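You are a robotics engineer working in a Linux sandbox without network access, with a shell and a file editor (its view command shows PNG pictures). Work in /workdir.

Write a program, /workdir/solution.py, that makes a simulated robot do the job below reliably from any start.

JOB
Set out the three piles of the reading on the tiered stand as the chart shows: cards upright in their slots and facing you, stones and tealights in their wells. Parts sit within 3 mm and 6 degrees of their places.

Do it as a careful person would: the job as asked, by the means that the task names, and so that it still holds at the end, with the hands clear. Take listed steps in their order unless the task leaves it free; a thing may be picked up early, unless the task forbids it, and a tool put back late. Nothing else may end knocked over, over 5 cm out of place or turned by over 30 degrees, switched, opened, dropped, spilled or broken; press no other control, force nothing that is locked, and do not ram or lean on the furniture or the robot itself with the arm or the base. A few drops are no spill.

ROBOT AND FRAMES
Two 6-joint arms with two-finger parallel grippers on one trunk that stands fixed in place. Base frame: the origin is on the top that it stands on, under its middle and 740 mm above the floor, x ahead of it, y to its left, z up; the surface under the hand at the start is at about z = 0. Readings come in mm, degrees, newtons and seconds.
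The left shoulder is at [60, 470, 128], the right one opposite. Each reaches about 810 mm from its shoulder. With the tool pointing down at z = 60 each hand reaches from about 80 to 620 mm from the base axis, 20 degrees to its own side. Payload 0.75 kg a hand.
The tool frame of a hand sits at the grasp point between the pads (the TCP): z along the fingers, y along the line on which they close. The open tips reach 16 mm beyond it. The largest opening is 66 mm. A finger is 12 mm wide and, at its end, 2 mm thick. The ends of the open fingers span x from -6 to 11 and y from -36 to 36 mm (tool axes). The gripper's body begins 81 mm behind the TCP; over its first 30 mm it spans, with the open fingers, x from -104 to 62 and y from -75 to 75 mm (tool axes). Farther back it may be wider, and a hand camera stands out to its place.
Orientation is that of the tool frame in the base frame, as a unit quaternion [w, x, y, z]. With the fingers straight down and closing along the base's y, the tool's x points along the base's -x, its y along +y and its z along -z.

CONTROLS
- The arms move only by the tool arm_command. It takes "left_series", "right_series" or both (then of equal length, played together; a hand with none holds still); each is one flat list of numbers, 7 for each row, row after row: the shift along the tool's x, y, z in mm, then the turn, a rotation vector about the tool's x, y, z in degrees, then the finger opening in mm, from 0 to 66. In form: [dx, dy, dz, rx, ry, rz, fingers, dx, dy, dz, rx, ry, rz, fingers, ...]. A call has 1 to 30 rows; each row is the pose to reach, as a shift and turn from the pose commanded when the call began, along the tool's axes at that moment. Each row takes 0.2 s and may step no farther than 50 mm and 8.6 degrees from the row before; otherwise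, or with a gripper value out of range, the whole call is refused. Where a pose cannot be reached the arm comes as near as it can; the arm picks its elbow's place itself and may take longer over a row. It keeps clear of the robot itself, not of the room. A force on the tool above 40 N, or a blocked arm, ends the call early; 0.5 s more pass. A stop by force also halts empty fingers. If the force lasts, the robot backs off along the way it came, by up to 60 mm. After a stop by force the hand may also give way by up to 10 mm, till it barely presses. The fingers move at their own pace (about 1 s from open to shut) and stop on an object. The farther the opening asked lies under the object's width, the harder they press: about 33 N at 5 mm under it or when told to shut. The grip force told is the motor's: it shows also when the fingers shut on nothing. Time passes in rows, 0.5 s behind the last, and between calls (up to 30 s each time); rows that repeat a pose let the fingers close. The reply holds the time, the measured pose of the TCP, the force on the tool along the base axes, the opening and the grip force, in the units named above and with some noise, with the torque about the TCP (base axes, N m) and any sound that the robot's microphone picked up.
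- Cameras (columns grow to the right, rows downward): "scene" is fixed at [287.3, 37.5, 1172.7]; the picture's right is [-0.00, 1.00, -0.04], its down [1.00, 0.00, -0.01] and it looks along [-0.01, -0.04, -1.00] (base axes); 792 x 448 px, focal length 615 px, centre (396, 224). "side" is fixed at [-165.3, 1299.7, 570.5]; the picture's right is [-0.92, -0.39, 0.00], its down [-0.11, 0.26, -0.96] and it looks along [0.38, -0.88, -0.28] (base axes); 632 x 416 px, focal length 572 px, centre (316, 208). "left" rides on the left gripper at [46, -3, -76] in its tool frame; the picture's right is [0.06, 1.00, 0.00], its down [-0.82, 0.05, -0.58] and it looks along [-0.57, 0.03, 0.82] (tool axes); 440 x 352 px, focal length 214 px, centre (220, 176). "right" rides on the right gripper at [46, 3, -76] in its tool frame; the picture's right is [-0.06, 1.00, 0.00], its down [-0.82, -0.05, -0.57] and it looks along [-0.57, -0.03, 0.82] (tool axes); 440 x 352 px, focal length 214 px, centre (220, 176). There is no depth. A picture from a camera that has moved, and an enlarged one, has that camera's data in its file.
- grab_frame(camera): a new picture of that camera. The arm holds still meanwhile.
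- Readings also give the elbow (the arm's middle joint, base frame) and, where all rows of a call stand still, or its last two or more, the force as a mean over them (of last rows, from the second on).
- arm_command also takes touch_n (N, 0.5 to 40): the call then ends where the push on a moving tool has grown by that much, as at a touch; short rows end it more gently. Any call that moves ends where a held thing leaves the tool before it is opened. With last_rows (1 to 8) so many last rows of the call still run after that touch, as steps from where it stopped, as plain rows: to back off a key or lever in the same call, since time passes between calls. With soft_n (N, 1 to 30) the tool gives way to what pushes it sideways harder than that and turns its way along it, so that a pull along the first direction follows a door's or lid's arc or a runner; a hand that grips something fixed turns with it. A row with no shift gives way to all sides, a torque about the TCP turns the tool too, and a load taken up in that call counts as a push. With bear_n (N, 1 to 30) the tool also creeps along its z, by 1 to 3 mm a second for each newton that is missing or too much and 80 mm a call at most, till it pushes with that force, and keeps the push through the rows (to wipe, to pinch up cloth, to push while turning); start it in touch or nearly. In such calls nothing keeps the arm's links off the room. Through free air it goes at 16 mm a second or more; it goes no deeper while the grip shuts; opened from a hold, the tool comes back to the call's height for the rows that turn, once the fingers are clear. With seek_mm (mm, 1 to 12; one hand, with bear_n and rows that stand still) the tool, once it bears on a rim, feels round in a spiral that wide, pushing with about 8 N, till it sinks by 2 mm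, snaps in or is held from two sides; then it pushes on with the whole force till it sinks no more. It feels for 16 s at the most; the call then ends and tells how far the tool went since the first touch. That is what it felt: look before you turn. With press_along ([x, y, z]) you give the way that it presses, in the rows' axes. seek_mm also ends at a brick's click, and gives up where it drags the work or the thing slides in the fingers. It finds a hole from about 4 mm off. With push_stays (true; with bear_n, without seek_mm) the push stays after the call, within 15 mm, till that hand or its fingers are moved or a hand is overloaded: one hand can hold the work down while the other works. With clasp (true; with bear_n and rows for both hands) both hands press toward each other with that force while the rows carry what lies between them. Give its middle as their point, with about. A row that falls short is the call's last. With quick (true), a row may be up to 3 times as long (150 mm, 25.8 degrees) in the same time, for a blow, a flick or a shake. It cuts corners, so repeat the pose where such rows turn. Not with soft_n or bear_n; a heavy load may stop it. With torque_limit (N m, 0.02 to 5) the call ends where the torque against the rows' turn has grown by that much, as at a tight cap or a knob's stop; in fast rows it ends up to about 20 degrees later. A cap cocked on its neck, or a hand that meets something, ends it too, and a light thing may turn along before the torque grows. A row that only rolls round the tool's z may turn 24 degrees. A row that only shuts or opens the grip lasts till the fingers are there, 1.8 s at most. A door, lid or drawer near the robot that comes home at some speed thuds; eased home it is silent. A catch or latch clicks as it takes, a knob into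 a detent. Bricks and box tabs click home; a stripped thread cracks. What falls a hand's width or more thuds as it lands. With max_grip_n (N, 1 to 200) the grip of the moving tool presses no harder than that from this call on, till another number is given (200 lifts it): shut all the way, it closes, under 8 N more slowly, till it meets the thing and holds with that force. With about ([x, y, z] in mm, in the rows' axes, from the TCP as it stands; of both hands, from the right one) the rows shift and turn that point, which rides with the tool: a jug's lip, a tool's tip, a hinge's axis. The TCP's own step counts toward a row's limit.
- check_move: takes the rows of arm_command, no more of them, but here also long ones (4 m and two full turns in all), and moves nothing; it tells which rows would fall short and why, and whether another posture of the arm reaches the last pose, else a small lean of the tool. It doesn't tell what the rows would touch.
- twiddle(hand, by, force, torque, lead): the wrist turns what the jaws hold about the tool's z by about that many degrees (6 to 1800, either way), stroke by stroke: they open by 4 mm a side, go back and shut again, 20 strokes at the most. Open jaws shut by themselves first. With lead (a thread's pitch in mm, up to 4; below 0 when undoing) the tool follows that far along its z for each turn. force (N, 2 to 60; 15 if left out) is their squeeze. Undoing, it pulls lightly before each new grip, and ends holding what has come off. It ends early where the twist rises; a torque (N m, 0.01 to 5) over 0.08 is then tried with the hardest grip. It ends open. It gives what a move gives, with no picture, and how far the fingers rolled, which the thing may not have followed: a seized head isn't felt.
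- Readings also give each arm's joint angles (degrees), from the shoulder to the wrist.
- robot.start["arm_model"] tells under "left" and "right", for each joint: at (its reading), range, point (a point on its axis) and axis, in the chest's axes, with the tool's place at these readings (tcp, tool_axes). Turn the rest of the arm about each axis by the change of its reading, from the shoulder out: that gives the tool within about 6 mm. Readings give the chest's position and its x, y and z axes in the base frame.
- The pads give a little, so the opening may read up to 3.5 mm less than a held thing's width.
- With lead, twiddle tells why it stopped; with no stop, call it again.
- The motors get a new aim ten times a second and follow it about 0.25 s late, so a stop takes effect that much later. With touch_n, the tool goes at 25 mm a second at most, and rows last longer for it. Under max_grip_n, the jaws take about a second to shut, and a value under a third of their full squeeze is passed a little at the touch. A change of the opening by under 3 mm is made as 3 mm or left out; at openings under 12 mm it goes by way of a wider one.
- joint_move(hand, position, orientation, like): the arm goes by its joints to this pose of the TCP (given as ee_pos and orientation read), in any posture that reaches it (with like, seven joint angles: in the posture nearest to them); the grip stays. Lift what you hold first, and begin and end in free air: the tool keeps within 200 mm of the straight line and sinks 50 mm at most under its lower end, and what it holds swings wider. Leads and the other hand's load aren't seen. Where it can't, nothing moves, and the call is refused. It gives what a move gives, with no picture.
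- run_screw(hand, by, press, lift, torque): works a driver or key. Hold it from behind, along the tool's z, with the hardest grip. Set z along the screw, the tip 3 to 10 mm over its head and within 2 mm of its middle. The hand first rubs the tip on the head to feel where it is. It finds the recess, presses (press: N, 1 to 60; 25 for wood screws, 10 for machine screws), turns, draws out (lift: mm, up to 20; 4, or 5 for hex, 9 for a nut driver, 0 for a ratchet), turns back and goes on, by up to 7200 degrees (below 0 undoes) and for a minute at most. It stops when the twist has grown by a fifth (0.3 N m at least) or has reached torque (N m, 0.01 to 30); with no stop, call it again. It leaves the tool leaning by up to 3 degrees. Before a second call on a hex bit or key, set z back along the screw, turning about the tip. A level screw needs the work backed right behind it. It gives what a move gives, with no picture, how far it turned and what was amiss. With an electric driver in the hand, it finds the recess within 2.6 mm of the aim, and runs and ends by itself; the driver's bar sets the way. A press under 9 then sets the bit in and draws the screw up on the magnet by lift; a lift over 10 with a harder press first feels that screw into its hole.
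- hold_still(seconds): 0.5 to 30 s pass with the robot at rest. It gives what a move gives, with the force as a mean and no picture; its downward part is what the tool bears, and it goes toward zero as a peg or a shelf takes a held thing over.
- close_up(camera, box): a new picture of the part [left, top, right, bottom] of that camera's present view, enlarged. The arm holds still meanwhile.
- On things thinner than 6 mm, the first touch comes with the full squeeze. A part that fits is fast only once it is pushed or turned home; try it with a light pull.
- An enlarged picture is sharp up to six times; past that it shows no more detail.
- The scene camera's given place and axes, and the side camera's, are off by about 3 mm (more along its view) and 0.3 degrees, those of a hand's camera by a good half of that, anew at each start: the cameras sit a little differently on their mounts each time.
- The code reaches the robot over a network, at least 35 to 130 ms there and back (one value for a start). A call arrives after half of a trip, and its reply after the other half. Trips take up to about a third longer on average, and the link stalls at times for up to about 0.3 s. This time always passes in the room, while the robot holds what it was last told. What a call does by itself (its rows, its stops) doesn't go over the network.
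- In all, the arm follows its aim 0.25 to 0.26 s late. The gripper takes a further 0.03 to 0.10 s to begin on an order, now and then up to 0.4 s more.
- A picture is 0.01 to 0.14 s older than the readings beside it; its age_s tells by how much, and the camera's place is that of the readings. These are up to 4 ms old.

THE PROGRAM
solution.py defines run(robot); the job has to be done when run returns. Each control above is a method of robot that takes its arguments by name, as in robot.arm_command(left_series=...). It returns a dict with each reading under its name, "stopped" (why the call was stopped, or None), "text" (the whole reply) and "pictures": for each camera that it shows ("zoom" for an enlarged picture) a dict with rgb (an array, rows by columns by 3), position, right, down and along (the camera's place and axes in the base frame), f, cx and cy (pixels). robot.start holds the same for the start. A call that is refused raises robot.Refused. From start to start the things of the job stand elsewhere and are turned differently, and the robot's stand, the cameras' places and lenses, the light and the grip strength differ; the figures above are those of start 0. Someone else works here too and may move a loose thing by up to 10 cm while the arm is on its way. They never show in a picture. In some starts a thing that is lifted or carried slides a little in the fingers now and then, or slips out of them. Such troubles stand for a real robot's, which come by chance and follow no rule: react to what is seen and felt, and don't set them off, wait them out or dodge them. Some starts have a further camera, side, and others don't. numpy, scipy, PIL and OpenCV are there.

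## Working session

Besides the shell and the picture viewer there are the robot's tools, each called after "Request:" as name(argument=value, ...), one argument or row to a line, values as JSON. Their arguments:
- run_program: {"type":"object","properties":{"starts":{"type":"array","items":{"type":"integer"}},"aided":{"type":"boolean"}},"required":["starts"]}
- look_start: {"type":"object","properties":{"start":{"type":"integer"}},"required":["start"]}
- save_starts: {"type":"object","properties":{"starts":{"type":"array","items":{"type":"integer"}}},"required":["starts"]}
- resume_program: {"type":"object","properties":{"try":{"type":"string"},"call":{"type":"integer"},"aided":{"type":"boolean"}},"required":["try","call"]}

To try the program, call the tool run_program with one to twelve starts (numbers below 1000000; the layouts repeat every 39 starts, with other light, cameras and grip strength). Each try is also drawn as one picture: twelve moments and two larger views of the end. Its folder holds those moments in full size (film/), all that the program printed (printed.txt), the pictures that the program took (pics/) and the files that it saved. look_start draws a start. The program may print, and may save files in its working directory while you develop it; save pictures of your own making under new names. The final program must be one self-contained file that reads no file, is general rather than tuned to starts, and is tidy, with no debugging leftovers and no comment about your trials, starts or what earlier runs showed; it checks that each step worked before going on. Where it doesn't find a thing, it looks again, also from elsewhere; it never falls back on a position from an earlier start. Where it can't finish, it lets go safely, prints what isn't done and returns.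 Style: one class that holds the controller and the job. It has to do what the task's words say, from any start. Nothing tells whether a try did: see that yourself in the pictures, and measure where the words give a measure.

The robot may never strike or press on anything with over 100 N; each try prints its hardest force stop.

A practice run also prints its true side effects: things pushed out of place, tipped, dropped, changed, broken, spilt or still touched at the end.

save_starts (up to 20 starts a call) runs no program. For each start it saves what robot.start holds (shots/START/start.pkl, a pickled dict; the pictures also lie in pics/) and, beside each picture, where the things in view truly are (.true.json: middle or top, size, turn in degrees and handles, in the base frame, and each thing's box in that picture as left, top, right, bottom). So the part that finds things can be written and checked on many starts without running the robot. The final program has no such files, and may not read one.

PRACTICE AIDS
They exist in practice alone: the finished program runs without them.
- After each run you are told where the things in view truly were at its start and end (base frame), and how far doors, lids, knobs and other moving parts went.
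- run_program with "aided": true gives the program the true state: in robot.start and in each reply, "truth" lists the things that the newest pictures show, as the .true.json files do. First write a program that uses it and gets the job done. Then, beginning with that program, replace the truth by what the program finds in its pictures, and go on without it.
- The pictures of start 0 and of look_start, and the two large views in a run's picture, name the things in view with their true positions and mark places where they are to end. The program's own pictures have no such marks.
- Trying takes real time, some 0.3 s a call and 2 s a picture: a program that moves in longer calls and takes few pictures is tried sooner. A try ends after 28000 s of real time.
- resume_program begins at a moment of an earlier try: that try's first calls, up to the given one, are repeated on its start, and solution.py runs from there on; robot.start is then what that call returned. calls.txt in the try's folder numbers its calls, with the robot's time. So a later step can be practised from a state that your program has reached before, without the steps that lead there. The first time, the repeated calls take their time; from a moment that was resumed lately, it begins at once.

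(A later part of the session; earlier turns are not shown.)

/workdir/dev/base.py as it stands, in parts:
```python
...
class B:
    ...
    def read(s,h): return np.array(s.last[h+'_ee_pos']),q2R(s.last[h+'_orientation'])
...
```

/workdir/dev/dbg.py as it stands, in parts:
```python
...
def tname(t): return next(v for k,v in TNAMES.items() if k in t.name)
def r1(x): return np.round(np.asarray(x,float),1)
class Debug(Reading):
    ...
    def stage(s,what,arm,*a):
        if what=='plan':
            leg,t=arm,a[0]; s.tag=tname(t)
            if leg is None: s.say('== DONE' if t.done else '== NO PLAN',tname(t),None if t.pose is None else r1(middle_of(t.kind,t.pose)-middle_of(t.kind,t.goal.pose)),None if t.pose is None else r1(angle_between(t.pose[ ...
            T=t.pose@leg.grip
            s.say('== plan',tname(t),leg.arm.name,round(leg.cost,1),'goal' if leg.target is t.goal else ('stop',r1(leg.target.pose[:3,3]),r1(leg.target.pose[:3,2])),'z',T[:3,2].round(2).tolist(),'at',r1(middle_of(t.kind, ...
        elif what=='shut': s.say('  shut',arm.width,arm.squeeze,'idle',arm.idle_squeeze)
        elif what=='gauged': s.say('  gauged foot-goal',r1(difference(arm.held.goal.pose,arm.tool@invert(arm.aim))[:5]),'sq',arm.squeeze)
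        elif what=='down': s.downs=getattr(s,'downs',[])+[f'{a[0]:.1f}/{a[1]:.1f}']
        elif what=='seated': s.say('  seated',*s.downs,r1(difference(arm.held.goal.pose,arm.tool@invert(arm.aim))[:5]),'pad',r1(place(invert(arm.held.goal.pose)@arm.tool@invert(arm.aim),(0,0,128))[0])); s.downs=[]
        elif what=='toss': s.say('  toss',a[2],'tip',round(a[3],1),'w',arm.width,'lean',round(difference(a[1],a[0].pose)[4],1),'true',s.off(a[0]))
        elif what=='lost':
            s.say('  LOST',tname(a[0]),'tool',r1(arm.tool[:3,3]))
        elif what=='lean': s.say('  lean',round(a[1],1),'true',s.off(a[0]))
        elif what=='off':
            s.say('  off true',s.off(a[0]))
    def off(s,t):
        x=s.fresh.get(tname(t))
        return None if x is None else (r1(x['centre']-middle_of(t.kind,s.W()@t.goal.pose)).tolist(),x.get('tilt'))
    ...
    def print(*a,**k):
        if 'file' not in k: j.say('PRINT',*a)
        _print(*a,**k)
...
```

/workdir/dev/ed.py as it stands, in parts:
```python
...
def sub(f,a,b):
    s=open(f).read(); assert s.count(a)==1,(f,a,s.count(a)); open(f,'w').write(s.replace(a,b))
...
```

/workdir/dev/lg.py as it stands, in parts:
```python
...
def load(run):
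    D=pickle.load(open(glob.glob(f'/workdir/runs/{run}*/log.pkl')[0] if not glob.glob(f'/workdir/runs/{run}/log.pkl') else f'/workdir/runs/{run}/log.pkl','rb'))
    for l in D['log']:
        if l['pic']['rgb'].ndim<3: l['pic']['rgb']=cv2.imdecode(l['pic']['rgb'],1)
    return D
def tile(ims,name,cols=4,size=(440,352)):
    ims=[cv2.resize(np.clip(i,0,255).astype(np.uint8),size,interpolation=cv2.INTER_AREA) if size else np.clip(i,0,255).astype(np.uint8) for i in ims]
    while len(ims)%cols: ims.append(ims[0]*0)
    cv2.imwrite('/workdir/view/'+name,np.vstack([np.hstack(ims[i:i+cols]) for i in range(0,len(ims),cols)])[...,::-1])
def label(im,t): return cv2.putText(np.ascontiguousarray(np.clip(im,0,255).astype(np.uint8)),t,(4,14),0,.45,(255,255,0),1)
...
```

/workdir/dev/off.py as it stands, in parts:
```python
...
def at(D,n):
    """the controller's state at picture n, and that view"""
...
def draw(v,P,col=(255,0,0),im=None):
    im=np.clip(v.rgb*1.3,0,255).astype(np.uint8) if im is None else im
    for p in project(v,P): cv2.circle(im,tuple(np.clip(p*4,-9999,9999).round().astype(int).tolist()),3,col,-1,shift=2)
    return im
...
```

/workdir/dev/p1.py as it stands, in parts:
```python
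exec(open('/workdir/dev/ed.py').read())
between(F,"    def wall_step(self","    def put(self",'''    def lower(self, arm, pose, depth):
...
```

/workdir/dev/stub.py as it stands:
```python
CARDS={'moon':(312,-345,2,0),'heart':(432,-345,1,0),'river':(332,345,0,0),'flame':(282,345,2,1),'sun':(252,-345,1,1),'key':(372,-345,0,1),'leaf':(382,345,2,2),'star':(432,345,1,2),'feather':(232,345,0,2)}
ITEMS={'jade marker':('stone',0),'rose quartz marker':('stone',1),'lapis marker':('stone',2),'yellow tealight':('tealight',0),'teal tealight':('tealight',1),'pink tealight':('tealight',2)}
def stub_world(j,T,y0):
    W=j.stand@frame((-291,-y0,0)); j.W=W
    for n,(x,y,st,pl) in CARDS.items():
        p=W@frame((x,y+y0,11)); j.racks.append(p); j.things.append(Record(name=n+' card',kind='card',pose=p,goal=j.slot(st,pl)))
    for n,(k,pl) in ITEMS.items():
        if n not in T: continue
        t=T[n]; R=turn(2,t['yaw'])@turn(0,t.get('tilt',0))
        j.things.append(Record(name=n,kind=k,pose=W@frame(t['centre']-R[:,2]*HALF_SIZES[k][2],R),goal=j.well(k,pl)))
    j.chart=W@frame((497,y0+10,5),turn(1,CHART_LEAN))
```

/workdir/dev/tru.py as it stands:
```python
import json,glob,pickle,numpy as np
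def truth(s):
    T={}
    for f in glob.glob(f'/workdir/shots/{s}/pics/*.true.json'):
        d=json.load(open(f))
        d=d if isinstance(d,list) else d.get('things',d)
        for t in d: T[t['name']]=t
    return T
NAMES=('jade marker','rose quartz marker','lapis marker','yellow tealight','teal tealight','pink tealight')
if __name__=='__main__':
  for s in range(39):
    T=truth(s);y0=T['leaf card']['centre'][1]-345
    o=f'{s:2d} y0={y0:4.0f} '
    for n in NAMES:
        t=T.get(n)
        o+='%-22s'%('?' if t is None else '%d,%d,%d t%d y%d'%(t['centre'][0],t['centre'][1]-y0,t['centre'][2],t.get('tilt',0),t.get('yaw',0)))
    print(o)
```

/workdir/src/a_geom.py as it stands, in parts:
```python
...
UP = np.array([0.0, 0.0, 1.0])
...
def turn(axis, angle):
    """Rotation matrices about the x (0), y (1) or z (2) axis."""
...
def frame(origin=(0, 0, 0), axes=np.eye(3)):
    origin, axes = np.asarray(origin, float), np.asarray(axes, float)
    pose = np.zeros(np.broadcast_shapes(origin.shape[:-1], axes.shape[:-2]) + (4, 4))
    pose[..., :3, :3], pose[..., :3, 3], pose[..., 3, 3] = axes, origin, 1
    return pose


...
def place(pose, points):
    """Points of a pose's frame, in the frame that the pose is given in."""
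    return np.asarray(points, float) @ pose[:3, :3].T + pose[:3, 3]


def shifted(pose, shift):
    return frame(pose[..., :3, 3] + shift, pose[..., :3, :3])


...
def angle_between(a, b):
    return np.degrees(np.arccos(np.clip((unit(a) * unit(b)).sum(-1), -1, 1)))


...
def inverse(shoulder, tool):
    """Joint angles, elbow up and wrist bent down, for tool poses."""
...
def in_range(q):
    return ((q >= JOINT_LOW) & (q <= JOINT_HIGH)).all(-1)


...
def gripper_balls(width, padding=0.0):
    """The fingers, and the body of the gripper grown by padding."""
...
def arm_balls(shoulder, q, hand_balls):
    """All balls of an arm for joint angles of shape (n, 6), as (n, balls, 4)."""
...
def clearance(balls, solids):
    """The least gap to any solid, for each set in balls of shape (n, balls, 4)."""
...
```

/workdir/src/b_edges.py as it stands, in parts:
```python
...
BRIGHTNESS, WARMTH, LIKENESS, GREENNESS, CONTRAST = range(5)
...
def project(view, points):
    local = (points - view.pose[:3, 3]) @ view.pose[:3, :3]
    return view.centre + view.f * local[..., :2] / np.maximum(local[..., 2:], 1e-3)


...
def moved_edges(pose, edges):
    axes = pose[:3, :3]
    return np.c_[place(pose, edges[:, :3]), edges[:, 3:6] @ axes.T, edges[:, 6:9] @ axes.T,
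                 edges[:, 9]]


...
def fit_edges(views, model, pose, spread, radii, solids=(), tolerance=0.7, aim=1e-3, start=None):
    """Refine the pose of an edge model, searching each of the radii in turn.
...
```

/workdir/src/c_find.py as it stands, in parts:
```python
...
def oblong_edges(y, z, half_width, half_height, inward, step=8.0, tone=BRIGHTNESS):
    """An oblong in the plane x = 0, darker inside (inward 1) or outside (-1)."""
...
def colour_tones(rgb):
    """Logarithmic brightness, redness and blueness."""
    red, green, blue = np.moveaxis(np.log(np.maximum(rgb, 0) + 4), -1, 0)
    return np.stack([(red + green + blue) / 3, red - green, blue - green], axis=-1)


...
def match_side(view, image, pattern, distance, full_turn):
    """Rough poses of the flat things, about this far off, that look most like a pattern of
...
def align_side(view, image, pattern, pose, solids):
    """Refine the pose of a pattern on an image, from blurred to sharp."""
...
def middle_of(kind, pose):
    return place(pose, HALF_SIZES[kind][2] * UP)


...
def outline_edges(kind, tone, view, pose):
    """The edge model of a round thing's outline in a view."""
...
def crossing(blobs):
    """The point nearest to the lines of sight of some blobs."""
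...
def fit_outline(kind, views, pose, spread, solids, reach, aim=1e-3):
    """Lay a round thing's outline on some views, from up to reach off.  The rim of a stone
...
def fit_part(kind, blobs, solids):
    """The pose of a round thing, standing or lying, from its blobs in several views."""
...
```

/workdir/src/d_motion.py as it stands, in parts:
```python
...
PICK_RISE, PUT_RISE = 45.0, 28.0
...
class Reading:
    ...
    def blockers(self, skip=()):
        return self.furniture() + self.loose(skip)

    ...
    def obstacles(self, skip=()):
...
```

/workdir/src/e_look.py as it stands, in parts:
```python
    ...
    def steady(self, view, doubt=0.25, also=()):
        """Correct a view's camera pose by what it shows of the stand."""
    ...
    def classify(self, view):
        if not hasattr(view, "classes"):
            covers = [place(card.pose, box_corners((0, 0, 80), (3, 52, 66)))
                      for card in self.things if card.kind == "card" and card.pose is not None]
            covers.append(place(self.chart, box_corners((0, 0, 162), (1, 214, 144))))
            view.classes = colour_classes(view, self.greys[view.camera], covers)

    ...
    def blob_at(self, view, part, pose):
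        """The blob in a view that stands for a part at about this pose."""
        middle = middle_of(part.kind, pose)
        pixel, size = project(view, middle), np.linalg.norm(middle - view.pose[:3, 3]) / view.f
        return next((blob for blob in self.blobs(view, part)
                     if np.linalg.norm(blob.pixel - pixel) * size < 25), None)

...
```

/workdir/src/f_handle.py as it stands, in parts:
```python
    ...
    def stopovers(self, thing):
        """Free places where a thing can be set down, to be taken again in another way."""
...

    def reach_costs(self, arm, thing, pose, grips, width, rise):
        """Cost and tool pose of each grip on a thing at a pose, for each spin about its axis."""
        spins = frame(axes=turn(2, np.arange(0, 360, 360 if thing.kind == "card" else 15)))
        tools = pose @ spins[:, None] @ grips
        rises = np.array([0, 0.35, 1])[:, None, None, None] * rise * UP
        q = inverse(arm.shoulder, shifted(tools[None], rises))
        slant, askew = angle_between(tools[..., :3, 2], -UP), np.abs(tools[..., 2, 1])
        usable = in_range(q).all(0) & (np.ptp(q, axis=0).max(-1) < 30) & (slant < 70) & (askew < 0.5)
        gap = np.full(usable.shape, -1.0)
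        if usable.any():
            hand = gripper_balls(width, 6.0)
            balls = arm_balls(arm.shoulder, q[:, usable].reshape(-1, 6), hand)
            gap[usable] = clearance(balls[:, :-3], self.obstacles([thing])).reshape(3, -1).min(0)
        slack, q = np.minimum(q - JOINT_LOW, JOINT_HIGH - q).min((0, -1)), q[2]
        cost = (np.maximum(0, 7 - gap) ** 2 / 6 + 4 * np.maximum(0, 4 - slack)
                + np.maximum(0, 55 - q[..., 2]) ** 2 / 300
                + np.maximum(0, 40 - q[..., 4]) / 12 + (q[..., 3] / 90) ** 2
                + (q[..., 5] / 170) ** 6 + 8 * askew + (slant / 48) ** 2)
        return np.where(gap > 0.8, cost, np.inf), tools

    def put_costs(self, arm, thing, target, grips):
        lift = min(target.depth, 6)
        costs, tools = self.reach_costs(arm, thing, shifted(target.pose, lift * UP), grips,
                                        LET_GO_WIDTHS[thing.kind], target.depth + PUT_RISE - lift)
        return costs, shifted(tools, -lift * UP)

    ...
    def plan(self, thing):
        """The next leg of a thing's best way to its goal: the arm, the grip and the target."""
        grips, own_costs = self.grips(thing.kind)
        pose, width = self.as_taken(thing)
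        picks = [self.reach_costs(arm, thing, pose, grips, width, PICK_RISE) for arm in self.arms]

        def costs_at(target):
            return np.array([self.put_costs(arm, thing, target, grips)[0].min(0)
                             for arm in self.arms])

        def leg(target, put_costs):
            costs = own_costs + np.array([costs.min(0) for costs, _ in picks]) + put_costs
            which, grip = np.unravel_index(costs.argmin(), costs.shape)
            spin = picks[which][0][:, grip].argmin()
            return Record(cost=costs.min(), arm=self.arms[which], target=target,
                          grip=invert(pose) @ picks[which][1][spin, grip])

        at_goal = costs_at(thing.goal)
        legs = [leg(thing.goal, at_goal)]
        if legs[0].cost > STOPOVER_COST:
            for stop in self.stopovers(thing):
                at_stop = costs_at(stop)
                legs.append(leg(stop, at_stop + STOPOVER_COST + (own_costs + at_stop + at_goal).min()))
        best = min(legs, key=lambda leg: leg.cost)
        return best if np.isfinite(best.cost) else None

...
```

```bash
cd /workdir; cat dev/lg.py | head -30; cat > dev/t34.py <<'E'
exec(open('/workdir/dev/off.py').read())
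D=load('024_start17'); j,v=at(D,69)
t=next(t for t in j.things if tname(t)=='lapis marker'); print(t.pose, j.chart[:3,3], [ (tname(u),r1(u.pose[:3,3])) for u in j.things if u.kind!='card'])
j,v=at(D,70); t=next(t for t in j.things if tname(t)=='lapis marker'); print(t.pose)
grips,_=j.grips('stone')
for a in j.arms:
    c,tools=j.reach_costs(a,t,t.pose,grips,44,45); print(a.name,np.isfinite(c).sum(),c.min())
    for w in (44,38):
        tools=t.pose@frame(axes=turn(2,np.arange(0,360,15)))[:,None]@grips
        q=inverse(a.shoulder,tools); ok=in_range(q)&(angle_between(tools[...,:3,2],-UP)<70)&(abs(tools[...,2,1])<.5)
        balls=arm_balls(a.shoulder,q[ok],gripper_balls(w,6.0))[:,:-3]
        obs=j.obstacles([t]); G=np.array([clearance(balls,[o]) for o in obs]); g=G.min(0); best=np.argsort(-g)[:4]
        for b in best: print(w,round(g[b],1),'by',r1(obs[G[:,b].argmin()].pose[:3,3]),'z',tools[ok][b][:3,2],'x',tools[ok][b][:3,0])
E
python3 dev/t34.py; grep -n "fit part lapis" runs/024_start35/notes.txt; python3 dev/lg.py 024_start35 "[162,163,168,169,188,189]" 3
```

```text
import pickle,numpy as np,cv2,glob
def load(run):
    D=pickle.load(open(glob.glob(f'/workdir/runs/{run}*/log.pkl')[0] if not glob.glob(f'/workdir/runs/{run}/log.pkl') else f'/workdir/runs/{run}/log.pkl','rb'))
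    for l in D['log']:
        if l['pic']['rgb'].ndim<3: l['pic']['rgb']=cv2.imdecode(l['pic']['rgb'],1)
    return D
def tile(ims,name,cols=4,size=(440,352)):
    ims=[cv2.resize(np.clip(i,0,255).astype(np.uint8),size,interpolation=cv2.INTER_AREA) if size else np.clip(i,0,255).astype(np.uint8) for i in ims]
    while len(ims)%cols: ims.append(ims[0]*0)
    cv2.imwrite('/workdir/view/'+name,np.vstack([np.hstack(ims[i:i+cols]) for i in range(0,len(ims),cols)])[...,::-1])
def label(im,t): return cv2.putText(np.ascontiguousarray(np.clip(im,0,255).astype(np.uint8)),t,(4,14),0,.45,(255,255,0),1)
def mont(L,idx,name,cols=4,size=(440,352)):
    tile([label(cv2.resize(L[i]['pic']['rgb'],(440,352)),f"{i} {L[i]['tag']} {L[i]['camera']}") for i in idx],name,cols,size)
if __name__=='__main__':
    import sys
    L=load(sys.argv[1])['log']; idx=eval('['+sys.argv[2]+']'); idx=[j for i in idx for j in (i if isinstance(i,range) else [i])]
    c=min(len(idx),int(sys.argv[3]) if len(sys.argv)>3 else 4); mont(L,idx,'m.png',c,(440,352) if c<4 else (330,264))
[[ -0.     0.99  -0.17 479.29]
 [ -0.    -0.17  -0.99 -10.75]
 [ -1.    -0.     0.    14.5 ]
 [  0.     0.     0.     1.  ]] [508.14  60.97   2.82] [('jade marker', array([229.3, 150.7,  18.7])), ('rose quartz marker', array([228.5,  31.3,  19.1])), ('lapis marker', array([479.3, -10.8,  14.5])), ('yellow tealight', array([227.6,  91.2,  24.3])), ('teal tealight', array([228. , -24.7,  23. ])), ('pink tealight', array([ 467.5, -254. ,    9. ]))]
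[[ -0.     0.99  -0.17 479.29]
 [ -0.    -0.17  -0.99 -10.75]
 [ -1.    -0.     0.    14.5 ]
 [  0.     0.     0.     1.  ]]
left 0 inf
44 -14.0 by [373.3   1.   31.5] z [ 0.13 -0.53 -0.84] x [-0.28 -0.83  0.48]
44 -14.6 by [373.3   1.   31.5] z [ 0.13 -0.53 -0.84] x [ 0.28  0.83 -0.48]
44 -14.9 by [585.8  53.2 126.4] z [-0.09 -0.49 -0.87] x [ 0.15  0.85 -0.5 ]
44 -15.6 by [585.8  53.2 126.4] z [-0.09 -0.49 -0.87] x [-0.15 -0.85  0.5 ]
38 -14.0 by [373.3   1.   31.5] z [ 0.13 -0.53 -0.84] x [-0.28 -0.83  0.48]
38 -14.6 by [373.3   1.   31.5] z [ 0.13 -0.53 -0.84] x [ 0.28  0.83 -0.48]
38 -14.9 by [585.8  53.2 126.4] z [-0.09 -0.49 -0.87] x [ 0.15  0.85 -0.5 ]
38 -15.6 by [585.8  53.2 126.4] z [-0.09 -0.49 -0.87] x [-0.15 -0.85  0.5 ]
right 0 inf
44 -3.2 by [585.8  53.2 126.4] z [ 0.02  0.13 -0.99] x [-0.17 -0.98 -0.13]
44 -3.2 by [585.8  53.2 126.4] z [ 0.02  0.13 -0.99] x [0.17 0.98 0.13]
44 -4.1 by [585.8  53.2 126.4] z [ 0.04  0.25 -0.97] x [-0.17 -0.95 -0.26]
44 -4.2 by [585.8  53.2 126.4] z [ 0.04  0.25 -0.97] x [0.17 0.95 0.26]
38 -3.2 by [585.8  53.2 126.4] z [ 0.02  0.13 -0.99] x [-0.17 -0.98 -0.13]
38 -3.2 by [585.8  53.2 126.4] z [ 0.02  0.13 -0.99] x [0.17 0.98 0.13]
38 -4.1 by [585.8  53.2 126.4] z [ 0.04  0.25 -0.97] x [-0.17 -0.95 -0.26]
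38 -4.2 by [585.8  53.2 126.4] z [ 0.04  0.25 -0.97] x [0.17 0.95 0.26]
124:[224 t=399 p70]    fit part lapis marker left 118 0.98 err [ 0.4 -0.7 -0. ] tilt 87.3/89
139:[251 t=446 p76]    fit part lapis marker left 116 0.97 err [ 1.9  0.9 -2. ] tilt 90.9/89
156:[279 t=499 p82]    fit part lapis marker right 98 0.99 err [0.8 1.2 0.5] tilt 0.1/0
374:[738 t=1200 p163]    fit part lapis marker right 61 0.73 err [ 0.3  2.9 -2. ] tilt 36.0/0
387:[753 t=1243 p169]    fit part lapis marker right 74 0.76 err [ 0.3 -0.9  0.5] tilt 8.5/0
442:[824 t=1461 p189]    fit part lapis marker right 70 0.75 err [ 7.6 -4.  -5.2] tilt 100.9/0
455:[838 t=1494 p195]    fit part lapis marker right 53 0.44 err [ 2.5 -1.5 -9.5] tilt 67.2/0
495:[925 t=1810 p226]    fit part lapis marker right 59 0.56 err [-3.7  5.2 -0.5] tilt 67.8/0
535:[963 t=1892 p241]    fit part lapis marker right 98 0.99 err [-0.2  1.3  1.8] tilt 2.5/0
546:[974 t=1920 p246]    fit part lapis marker right 60 1.0 err [0.2 0.6 0.2] tilt 0.9/0
559:[988 t=1953 p252]    fit part lapis marker right 97 0.98 err [-0.1  0.6  1.7] tilt 2.4/0Traceback (most recent call last):
  File "/workdir/dev/lg.py", line 17, in <module>
    c=min(len(idx),int(sys.argv[3]) if len(sys.argv)>3 else 4); mont(L,idx,'m.png',c,(440,352) if c<4 else (330,264))
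                                                                ~~~~^^^^^^^^^^^^^^^^^^^^^^^^^^^^^^^^^^^^^^^^^^^^^^^^^
  File "/workdir/dev/lg.py", line 13, in mont
    tile([label(cv2.resize(L[i]['pic']['rgb'],(440,352)),f"{i} {L[i]['tag']} {L[i]['camera']}") for i in idx],name,cols,size)
                           ~^^^
TypeError: list indices must be integers or slices, not list
```

View /workdir/view/m.png

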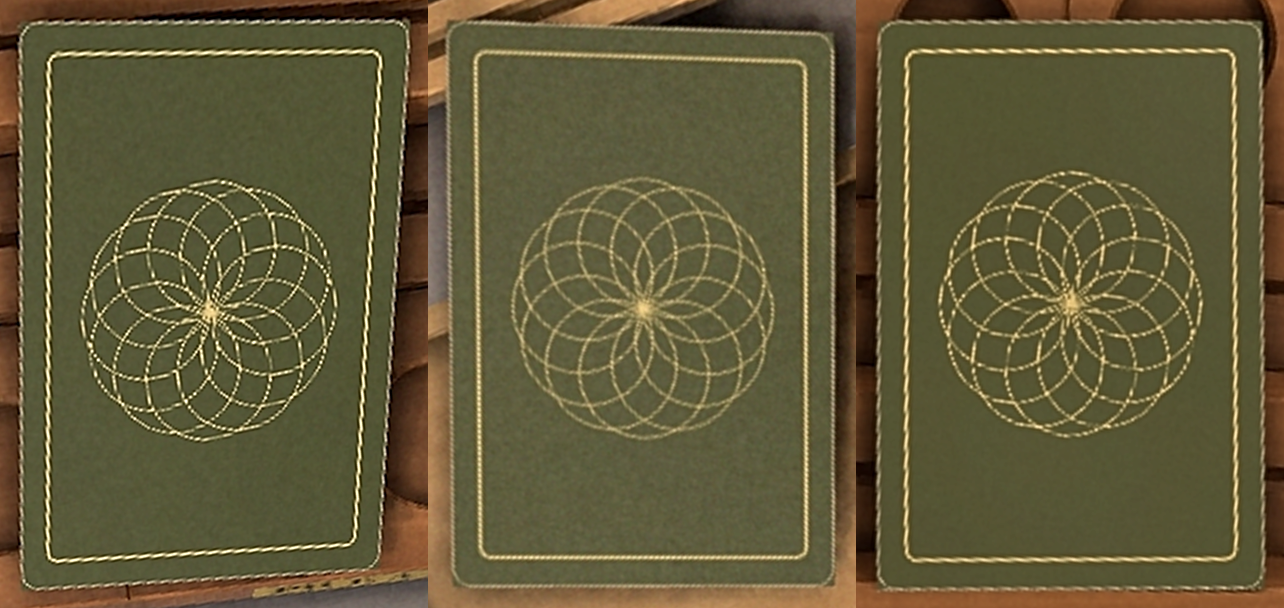

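```bash
cd /workdir; python3 dev/lg.py 024_start35 "162,163,168,169,188,189,240,241" 4
```

```text
(no output)
```

View /workdir/view/m.png

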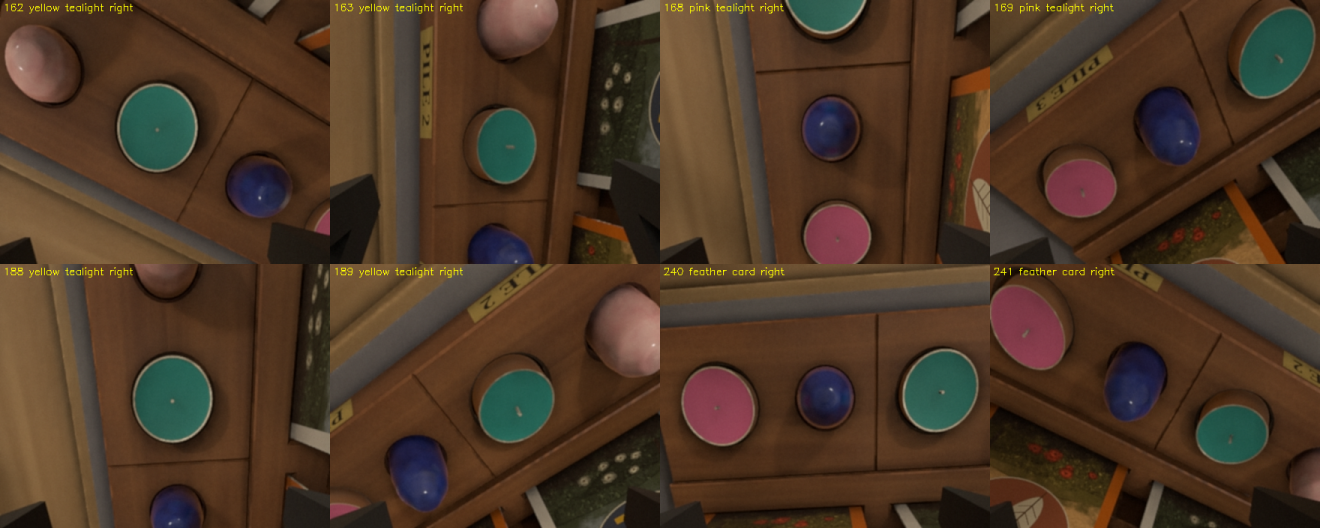

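```bash
cd /workdir; sed -n '378,388p;446,456p' runs/024_start35/notes.txt | cut -c1-150; cat > dev/t34.py <<'E'
exec(open('/workdir/dev/off.py').read())
D=load('024_start35'); ims=[]
for a,b in ((168,169),(194,195)):
    vs=[at(D,n)[1] for n in (a,b)]; j,_=at(D,b); t=next(t for t in j.things if tname(t)=='lapis marker')
    for v in vs: j.steady(v,0.4)
    bl=[j.blob_at(v,t,t.pose) for v in vs]; print([(x.colour,x.flaw,x.point) for x in bl if x], crossing(bl))
    f=fit_part('stone',bl,j.blockers([t])); print(f.count,f.share,middle_of('stone',f.pose),f.pose[:3,2])
    for v in vs:
        e=moved_edges(f.pose,outline_edges('stone',CONTRAST,v,f.pose)); ims.append(draw(v,e[:,:3])); 
    g=fit_outline('stone',vs,t.goal.pose,(8,8,8,25,25,1),j.blockers([t]),7.0,.25); print(g.count,g.share,middle_of('stone',g.pose),g.pose[:3,2])
tile(ims,'m.png',4,(330,264))
E
python3 dev/t34.py
```

```text
[744 t=1222 p165]    steady left 44 0.72 [-0.5 -2.2 -1.2 -0.4  0.3  0. ]
[744 t=1222 p165]    fit part jade marker left 97 1.0 err [ 0.3  1.8 -0.1] tilt 0.4/0
[744 t=1222 p165] == DONE jade marker [-0.4 -0.3 -0.2] 0.4 true ([-0.7, -2.1, -0.1], 0)
[747 t=1231 p166]    steady right 49 0.96 [ 0.1 -0.4 -1.3  0.1  0.  -0.2]
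[749 t=1235 p167]    steady right 38 0.86 [ 1.  -1.3  0.9 -0.1 -0.   0. ]
[749 t=1235 p167]    fit part pink tealight right 120 1.0 err [1.1 1.2 0.8] tilt 0.4/0
[749 t=1235 p167] == DONE pink tealight [1.  1.1 1.5] 0.4 true ([-0.1, -0.2, 0.7], 0)
[751 t=1239 p168]    steady right 24 0.6 [ 0.1  2.1 -0.4 -0.3  0.   0.1]
[753 t=1243 p169]    steady right 40 0.67 [ 1.2 -1.1 -0.2 -0.2 -0.1 -0.1]
[753 t=1243 p169]    fit part lapis marker right 74 0.76 err [ 0.3 -0.9  0.5] tilt 8.5/0
[753 t=1243 p169] == DONE lapis marker [-0.7 -1.9  0.7] 8.5 true ([-1.0, -1.1, 0.1], 0)
[829 t=1473 p191]    steady left 47 0.66 [-0.5 -2.  -0.7 -0.3  0.4 -0. ]
[829 t=1473 p191]    fit part jade marker left 97 1.0 err [ 0.3  1.7 -0.2] tilt 0.2/0
[829 t=1473 p191] == DONE jade marker [-0.4 -0.3 -0.2] 0.2 true ([-0.7, -2.0, -0.1], 0)
[832 t=1482 p192]    steady right 38 0.88 [-0.2  0.2 -1.3  0.2  0.1 -0.1]
[834 t=1486 p193]    steady right 38 0.84 [ 0.7 -1.3  0.5  0.   0.  -0.1]
[834 t=1486 p193]    fit part pink tealight right 120 1.0 err [0.8 1.2 0.9] tilt 0.4/0
[834 t=1486 p193] == DONE pink tealight [0.8 1.1 1.6] 0.4 true ([-0.1, -0.1, 0.7], 0)
[836 t=1490 p194]    steady right 25 0.64 [ 0.2  3.7  0.7 -0.3  0.1 -0. ]
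[838 t=1494 p195]    steady right 37 0.67 [ 1.2 -1.2 -0.5 -0.2 -0.1 -0.1]
[838 t=1494 p195]    fit part lapis marker right 53 0.44 err [ 2.5 -1.5 -9.5] tilt 67.2/0
[838 t=1494 p195] PRINT the blue stone of pile 3 is not where it seemed to be
[(array([ 3.9 , -0.09,  0.63], dtype=float32), np.float64(0.5912815882198752), array([227.75, -88.91,  45.16])), (array([ 3.76, -0.08,  0.7 ], dtype=float32), np.float64(0.12934635403117326), array([224.44, -85.19,  42.35]))] [227.73 -87.15  37.77]
74 0.7551020408163265 [228.53 -88.45  40.54] [-0.08  0.12  0.99]
76 0.7755102040816326 [228.49 -88.45  40.73] [-0.07  0.12  0.99]
[(array([ 3.92, -0.09,  0.64], dtype=float32), np.float64(0.5944707523236613), array([227.92, -90.57,  46.67])), (array([ 3.92, -0.09,  0.69], dtype=float32), np.float64(0.12204422945870334), array([224.79, -85.09,  41.87]))] [227.96 -87.84  37.44]
53 0.44166666666666665 [230.73 -89.12  30.52] [-0.91 -0.15  0.39]
49 0.5 [228.46 -88.66  39.75] [-0.01  0.11  0.99]
```

View /workdir/view/m.png

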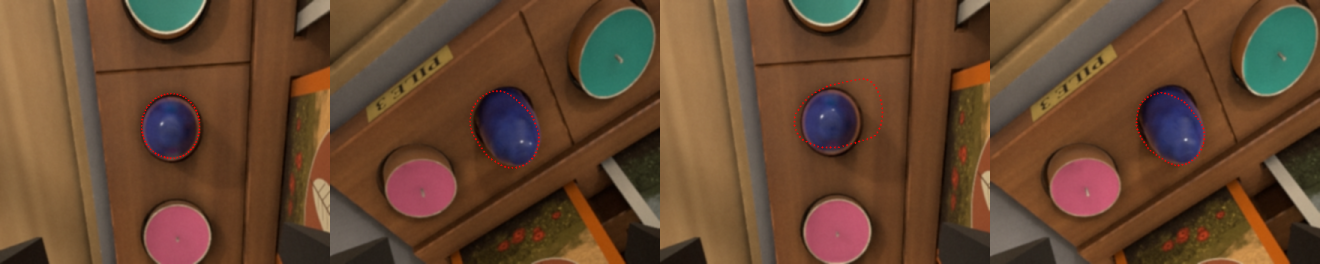

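```bash
cd /workdir; cat > dev/t35.py <<'E'
import re,glob,numpy as np
R=[];S=[]
for f in sorted(glob.glob('runs/02[24]_*/notes.txt')):
    L=open(f).read().split('\n')
    for i,l in enumerate(L):
        m=re.search(r'p(\d+)\]\s+fit part (.*) (left|right) (\d+) ([\d.]+) err \[(.*)\] tilt ([\d.]+)/(\d+)',l)
        if m:
            e=np.linalg.norm([float(x) for x in m[6].split()]); dt=abs(float(m[7])-float(m[8]))
            st=[re.search(r'steady \w+ (\d+) ([\d.]+) \[(.*)\]',x) for x in L[max(0,i-2):i]]
            R.append((float(m[5]),int(m[4]),e,dt,'marker' in m[2],f[5:16],m[1],m[2],[(s[1],s[2]) for s in st if s]))
        m=re.search(r'steady \w+ (\d+) ([\d.]+) \[(.*)\]',l)
        if m and i>40: S.append((int(m[1]),float(m[2]),np.linalg.norm([float(x) for x in m[3].split()][:3])))
sh=np.array([r[0] for r in R]);e=np.array([r[2] for r in R]);dt=np.array([r[3] for r in R])
for a,b in ((0,.55),(.55,.65),(.65,.75),(.75,.85),(.85,.95),(.95,1.1)):
    k=(sh>=a)&(sh<b); print(a,b,k.sum(),'bad',((e>7)|(dt>7))[k].sum())
for r in R:
    if r[0]<.85 or r[3]>6: print(r[0],r[1],round(r[2],1),round(r[3]),*r[5:])
S=np.array(S)
for a,b in ((0,.45),(.45,.55),(.55,.65),(.65,.75),(.75,.85),(.85,1.1)):
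    k=(S[:,1]>=a)&(S[:,1]<b); print(a,b,k.sum(),np.percentile(S[k,0],[10,50,90]).round(),np.percentile(S[k,2],[50,90]).round(1))
E
python3 dev/t35.py | cut -c1-130
```

```text
0 0.55 2 bad 2
0.55 0.65 4 bad 4
0.65 0.75 16 bad 9
0.75 0.85 16 bad 4
0.85 0.95 34 bad 1
0.95 1.1 571 bad 0
0.72 86 5.9 1 022_start11 57 lapis marker []
0.71 71 1.5 2 022_start12 230 lapis marker [('18', '0.82'), ('38', '0.68')]
0.68 66 8.1 100 022_start14 225 lapis marker [('21', '0.81'), ('16', '0.8')]
0.65 55 9.2 100 022_start14 255 lapis marker [('19', '0.9'), ('17', '0.77')]
0.77 92 4.5 0 022_start15 167 teal tealight [('22', '0.71'), ('30', '0.77')]
0.7 71 3.3 73 022_start16 246 lapis marker [('16', '0.84'), ('13', '0.41')]
0.74 89 5.4 2 022_start2/ 69 lapis marker []
0.68 71 12.5 98 022_start2/ 231 jade marker [('15', '0.88'), ('13', '0.76')]
0.62 60 4.7 36 022_start2/ 233 lapis marker [('17', '0.85'), ('14', '0.67')]
0.64 58 3.7 36 022_start2/ 259 lapis marker [('14', '0.67'), ('8', '0.8')]
0.78 94 3.3 1 022_start25 82 lapis marker []
0.46 55 5.1 61 022_start25 237 lapis marker [('27', '0.68'), ('46', '0.77')]
0.79 95 3.0 3 022_start26 46 jade marker []
0.75 90 3.3 4 022_start26 54 jade marker []
0.66 79 3.7 1 022_start26 87 lapis marker []
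0.84 81 3.6 1 022_start26 93 lapis marker [('22', '0.42'), ('18', '0.6')]
0.95 93 3.5 6 022_start26 99 lapis marker [('28', '0.48'), ('18', '0.36')]
0.88 80 3.7 8 022_start26 244 lapis marker [('16', '0.8'), ('36', '0.63')]
0.7 58 5.0 7 022_start26 261 rose quartz marker [('23', '0.59'), ('14', '0.4')]
0.65 78 5.2 2 024_start11 57 lapis marker []
0.83 100 3.6 0 024_start23 84 lapis marker []
0.84 101 3.7 1 024_start24 49 teal tealight [('32', '0.67'), ('35', '0.71')]
0.76 91 4.9 2 024_start24 51 jade marker []
0.81 97 1.9 6 024_start24 57 jade marker []
0.63 71 8.4 103 024_start24 202 lapis marker [('16', '0.55'), ('22', '0.92')]
0.7 84 3.5 4 024_start25 79 lapis marker []
0.72 34 15.7 64 024_start29 59 jade marker []
0.83 100 2.1 0 024_start29 75 lapis marker []
0.79 95 4.8 1 024_start32 68 lapis marker []
0.68 61 12.0 101 024_start32 170 jade marker [('26', '0.93'), ('20', '0.87')]
0.67 67 6.3 9 024_start35 56 jade marker []
0.73 61 3.5 36 024_start35 163 lapis marker [('19', '0.66'), ('15', '0.52')]
0.76 74 1.1 8 024_start35 169 lapis marker [('24', '0.6'), ('40', '0.67')]
0.75 70 10.0 101 024_start35 189 lapis marker [('24', '0.96'), ('17', '0.55')]
0.44 53 9.9 67 024_start35 195 lapis marker [('25', '0.64'), ('37', '0.67')]
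0.56 59 6.4 68 024_start35 226 lapis marker [('26', '0.96'), ('20', '0.65')]
0.8 66 5.8 35 024_start36 163 jade marker [('24', '0.77'), ('13', '0.68')]
0.78 93 3.8 1 024_start38 63 lapis marker []
0.65 78 2.7 1 024_start38 71 jade marker []
0.76 68 2.1 35 024_start38 256 lapis marker [('18', '0.55'), ('16', '0.7')]
0 0.45 36 [ 8. 20. 36.] [1.2 2.2]
0.45 0.55 67 [15. 27. 44.] [1.1 2.1]
0.55 0.65 175 [16. 34. 50.] [1.1 2.4]
0.65 0.75 242 [19. 38. 59.] [1.1 2.2]
0.75 0.85 262 [19. 38. 62.] [1.3 2.1]
0.85 1.1 292 [17. 34. 49.] [1.3 1.9]
```

```bash
cd /workdir; cat dev/ed.py; cat > /tmp/e.py <<'E'
exec(open('/workdir/dev/ed.py').read())
sub(F,'''    def reach_costs(self, arm, thing, pose, grips, width, rise):
        """Cost and tool pose of each grip on a thing at a pose, for each spin about its axis."""
        spins = frame(axes=turn(2, np.arange(0, 360, 360 if thing.kind == "card" else 15)))''','''    def reach_costs(self, arm, thing, pose, grips, width, rise, spin=15):
        """Cost and tool pose of each grip on a thing at a pose, for each spin about its axis."""
        spins = frame(axes=turn(2, np.arange(0, 360, 360 if thing.kind == "card" else spin)))''')
sub(F,'''        gap = np.full(usable.shape, -1.0)''','''        gap = np.full(usable.shape, -99.0)''')
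sub(F,'''        cost = (np.maximum(0, 7 - gap) ** 2 / 6 + 4 * np.maximum(0, 4 - slack)''','''        cost = (np.maximum(0, 7 - gap) ** 2 / 6 + 20 * (gap < 0.8) + 4 * np.maximum(0, 4 - slack)''')
sub(F,'np.where(gap > 0.8, cost, np.inf)','np.where(gap > -2.5, cost, np.inf)')
sub(F,'''self.reach_costs(arm, thing, pose, grips, width, PICK_RISE) for arm in self.arms]''','''self.reach_costs(arm, thing, pose, grips, width, PICK_RISE, 5) for arm in self.arms]''')
sub(G,'''                if leg is None:
                    return
''','''                if leg is None:
                    thing.exact = thing.done
                    return
''')
E
python3 /tmp/e.py; cat > dev/t34.py <<'E'
exec(open('/workdir/dev/off.py').read())
for run,n,name in (('024_start17',70,'lapis marker'),('024_start29',67,'teal tealight')):
    D=load(run); j,v=at(D,n); t=next(t for t in j.things if tname(t)==name); t0=time.time(); l=j.plan(t)
    print(l and (l.cost,l.arm.name,l.target is t.goal,(t.pose@l.grip)[:3,2]),time.time()-t0)
E
python3 dev/t34.py
cat > dev/t36.py <<'E'
exec(open('/workdir/dev/off.py').read())
ex=pickle.load(open('/workdir/dev/fallen.pkl','rb')); fit=pickle.load(open('/workdir/dev/fallen_fit0.pkl','rb')); ims=[]; last=None
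for k in eval(sys.argv[1]):
    run,i,n,t=ex[k]
    if run!=last: D=load(run); last=run
    j,v=at(D,i); im=np.clip(v.rgb*1.3,0,255).astype(np.uint8)
    if (k,0) in fit: im=draw(v,place(fit[k,0],np.vstack(oblong_edges(0,71,48.5,71,1,5))[:,:3]))
    c=project(v,np.array(t[0],float)); x=int(np.clip(c[0]-224,0,im.shape[1]-448))
    ims.append(label(cv2.resize(im[:,x:x+448],(300,300),interpolation=cv2.INTER_AREA),f'{k} {n} {t[2]}'))
tile(ims,'m.png',5,None)
E
python3 dev/t36.py "[3,10,8,11,14,19,25,26,27,36,7,23,29,30,32]"
```

```text
A='/workdir/src/a_geom.py';B='/workdir/src/b_edges.py';C='/workdir/src/c_find.py';D='/workdir/src/d_motion.py';E='/workdir/src/e_look.py';F='/workdir/src/f_handle.py';G='/workdir/src/g_job.py';DBG='/workdir/dev/dbg.py'
def sub(f,a,b):
    s=open(f).read(); assert s.count(a)==1,(f,a,s.count(a)); open(f,'w').write(s.replace(a,b))
def between(f,a,b,new):
    s=open(f).read(); assert s.count(a)==1,(f,a,s.count(a)); i=s.index(a); j=len(s) if b is None else s.index(b,i+1); open(f,'w').write(s[:i]+new+s[j:])
None 1.2516376972198486
(np.float64(27.838726091903236), 'right', True, array([ 0.01, -0.03, -1.  ])) 0.4890563488006592
```

View /workdir/view/m.png

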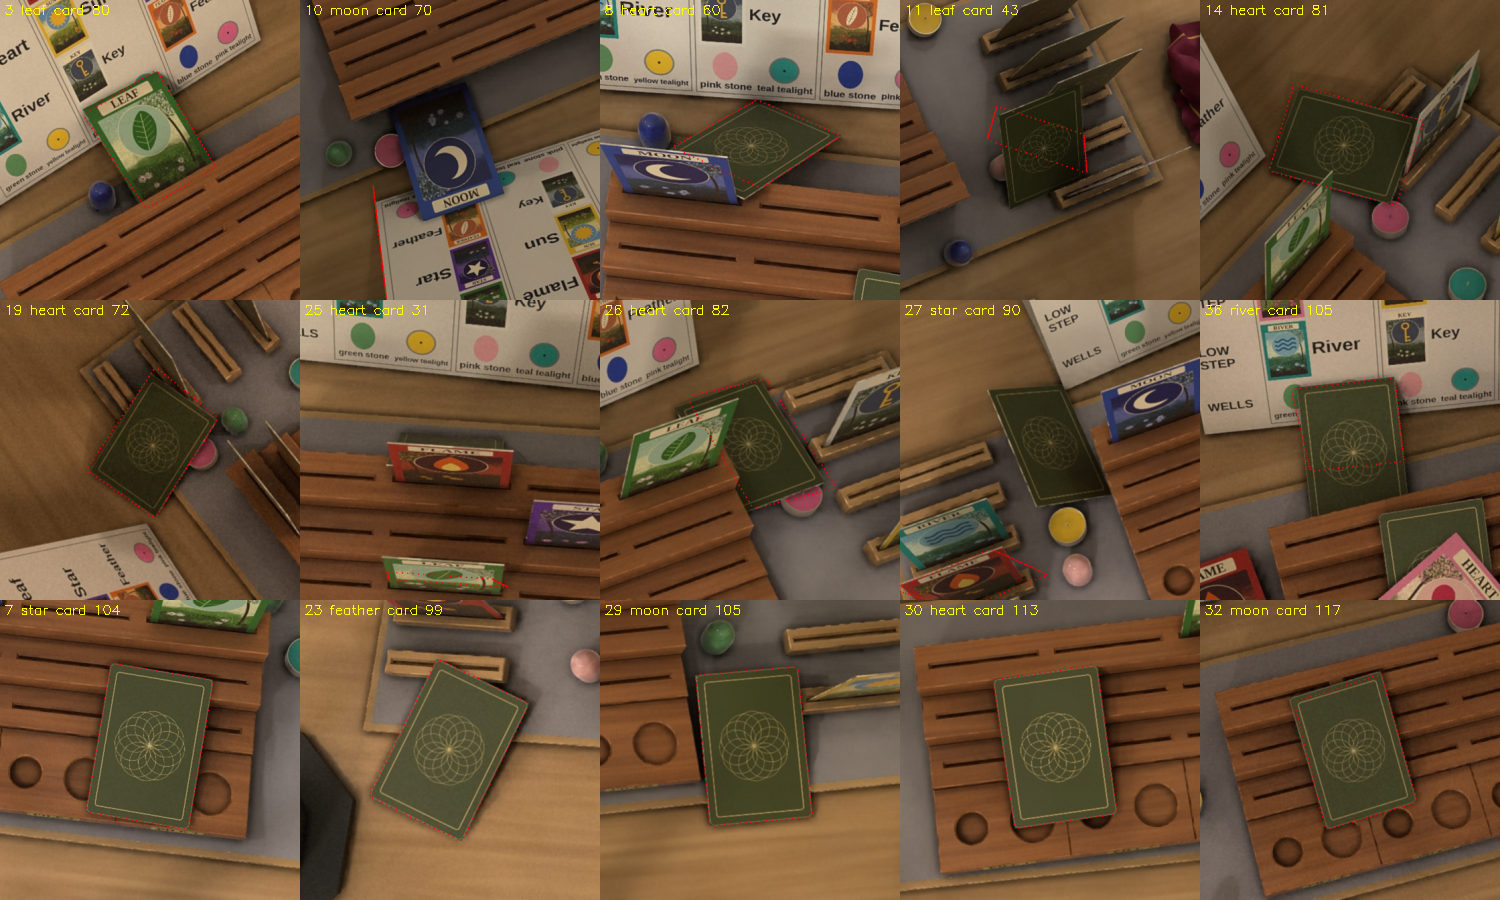

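```bash
cd /workdir; cat > dev/t34.py <<'E'
exec(open('/workdir/dev/off.py').read())
D=load('024_start17'); j,v=at(D,70); t=next(t for t in j.things if tname(t)=='lapis marker')
grips,_=j.grips('stone'); a=j.arms[1]
c,tools=j.reach_costs(a,t,t.pose,grips,44,45,5); ok=np.isfinite(c); print(ok.sum(),c.min(), np.flatnonzero(ok.any(0)))
for s in j.stopovers(t):
    p=np.array([j.put_costs(a,t,s,grips)[0].min(0) for a in j.arms]); g=np.array([j.put_costs(a,t,t.goal,grips)[0].min(0) for a in j.arms])
    x=(c.min(0)+p[1]).min(); y=(p+g).min()
    if np.isfinite(x): print(r1(s.pose[:3,3]),r1(s.pose[:3,2]),x,y)
print(len(j.stopovers(t)))
ex=pickle.load(open('/workdir/dev/fallen.pkl','rb')); ims=[]
for k in (3,10):
    run,i,n,t=ex[k]; D=load(run); j,v=at(D,i); j.classify(v); card=next(c for c in j.things if tname(c)==n)
    spot=np.r_[t[0][:2],60]; distance = (spot - v.pose[:3, 3]) @ v.pose[:3, 2]
    colours = cv2.GaussianBlur(v.colours, (0, 0), v.f / distance)
    P=match_side(v,colours.astype(np.float32),colour_tones(card.face),distance,360); print(t, [r1(middle_of('card',p)).tolist() for p in P[::2]])
    ims+=[cv2.resize(card.face,(300,300))]
tile(ims,'m.png',2,None)
E
python3 dev/t34.py
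```

```text
0 inf []
45
([464.0, -40.0, 34.0], -89.0, 80, [97.0, 1.0, 142.0]) [[458.9, -38.1, 58.2], [555.7, 184.1, 48.4], [514.3, 180.1, 37.3], [539.8, 176.3, 45.2], [631.5, 208.0, 65.8]]
([463.0, -96.0, 36.0], -94.0, 70, [97.0, 1.0, 142.0]) [[459.7, -99.4, 60.3], [463.4, -90.1, 60.4], [462.4, -105.9, 59.4], [568.0, -212.4, 33.0], [649.2, -88.6, 28.3]]
```

```bash
cd /workdir; cat > dev/t34.py <<'E'
exec(open('/workdir/dev/off.py').read())
D=load('024_start17'); j,v=at(D,70); t=next(t for t in j.things if tname(t)=='lapis marker')
grips,_=j.grips('stone'); a=j.arms[1]
tools=t.pose@frame(axes=turn(2,np.arange(0,360,5)))[:,None]@grips
ok=in_range(inverse(a.shoulder,tools))&(angle_between(tools[...,:3,2],-UP)<70)&(abs(tools[...,2,1])<.5); tools=tools[ok]
obs=j.obstacles([t]); G=[]
for r in (0,16,45):
    q=inverse(a.shoulder,shifted(tools,r*UP)); balls=arm_balls(a.shoulder,q,gripper_balls(44,6.0))[:,:-3]
    G.append([clearance(balls,[o]) for o in obs])
G=np.array(G); g=G.min((0,1))
for b in np.argsort(-g)[:5]: print(round(g[b],1),G[:,:,b].min(1).round(1),'by',r1(obs[G[:,:,b].min(0).argmin()].pose[:3,3]),'z',tools[b][:3,2],'x',tools[b][:3,0])
print(j.chart)
ex=pickle.load(open('/workdir/dev/fallen.pkl','rb')); ims=[]
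for k in (3,10):
    run,i,n,t=ex[k]; D=load(run); j,v=at(D,i); j.classify(v); card=next(c for c in j.things if tname(c)==n)
    spot=np.r_[t[0][:2],60]; distance = (spot - v.pose[:3, 3]) @ v.pose[:3, 2]
    colours = cv2.GaussianBlur(v.colours, (0, 0), v.f / distance).astype(np.float32)
    P=match_side(v,colours,colour_tones(card.face),distance,360)
    for p in P[:2]:
      for S in (j.blockers([card]),()):
        q=align_side(v,colours,colour_tones(card.face),p,S); f=fit_edges([v],card.edges,q,(20,20,20,8,8,8),(5,4,3,2,2),S,.9)
        print(k,len(S),r1(middle_of('card',p)),round(angle_between(p[:3,2],UP)),r1(middle_of('card',q)),round(angle_between(q[:3,2],UP)),f.count,round(f.share,2))
E
python3 dev/t34.py
```

```text
-3.2 [-3.2  4.7 19.2] by [585.8  53.2 126.4] z [ 0.02  0.13 -0.99] x [-0.17 -0.98 -0.13]
-3.2 [-3.2  4.7 19.2] by [585.8  53.2 126.4] z [ 0.02  0.13 -0.99] x [0.17 0.98 0.13]
-4.1 [-4.1  3.9 18.3] by [585.8  53.2 126.4] z [ 0.04  0.25 -0.97] x [-0.17 -0.95 -0.26]
-4.2 [-4.2  3.8 18.2] by [585.8  53.2 126.4] z [ 0.04  0.25 -0.97] x [0.17 0.95 0.26]
-4.5 [-4.5  9.3 24. ] by [313.8   1.3   0. ] z [ 0.09 -0.02 -1.  ] x [-0.17 -0.99  0.  ]
[[  0.86   0.1    0.5  508.14]
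 [ -0.08   1.    -0.05  60.97]
 [ -0.5    0.     0.87   2.82]
 [  0.     0.     0.     1.  ]]
3 27 [458.9 -38.1  58.2] 103 [487.6 -53.6 -25.5] 108 90 0.44
3 0 [458.9 -38.1  58.2] 103 [490.1 -52.3 -16.1] 98 146 0.39
3 27 [458.9 -38.1  58.2] 31 [487.8 -52.5 -17.7] 44 104 0.42
3 0 [458.9 -38.1  58.2] 31 [490.6 -52.8 -19.4] 43 159 0.43
10 28 [459.7 -99.4  60.3] 87 [ 466.1 -100.5   34.2] 152 65 0.17
10 0 [459.7 -99.4  60.3] 87 [ 465.2 -102.2   40.9] 150 91 0.23
10 28 [459.7 -99.4  60.3] 87 [ 466.1 -100.5   34.2] 152 65 0.17
10 0 [459.7 -99.4  60.3] 87 [ 465.2 -102.2   40.9] 150 91 0.23
```

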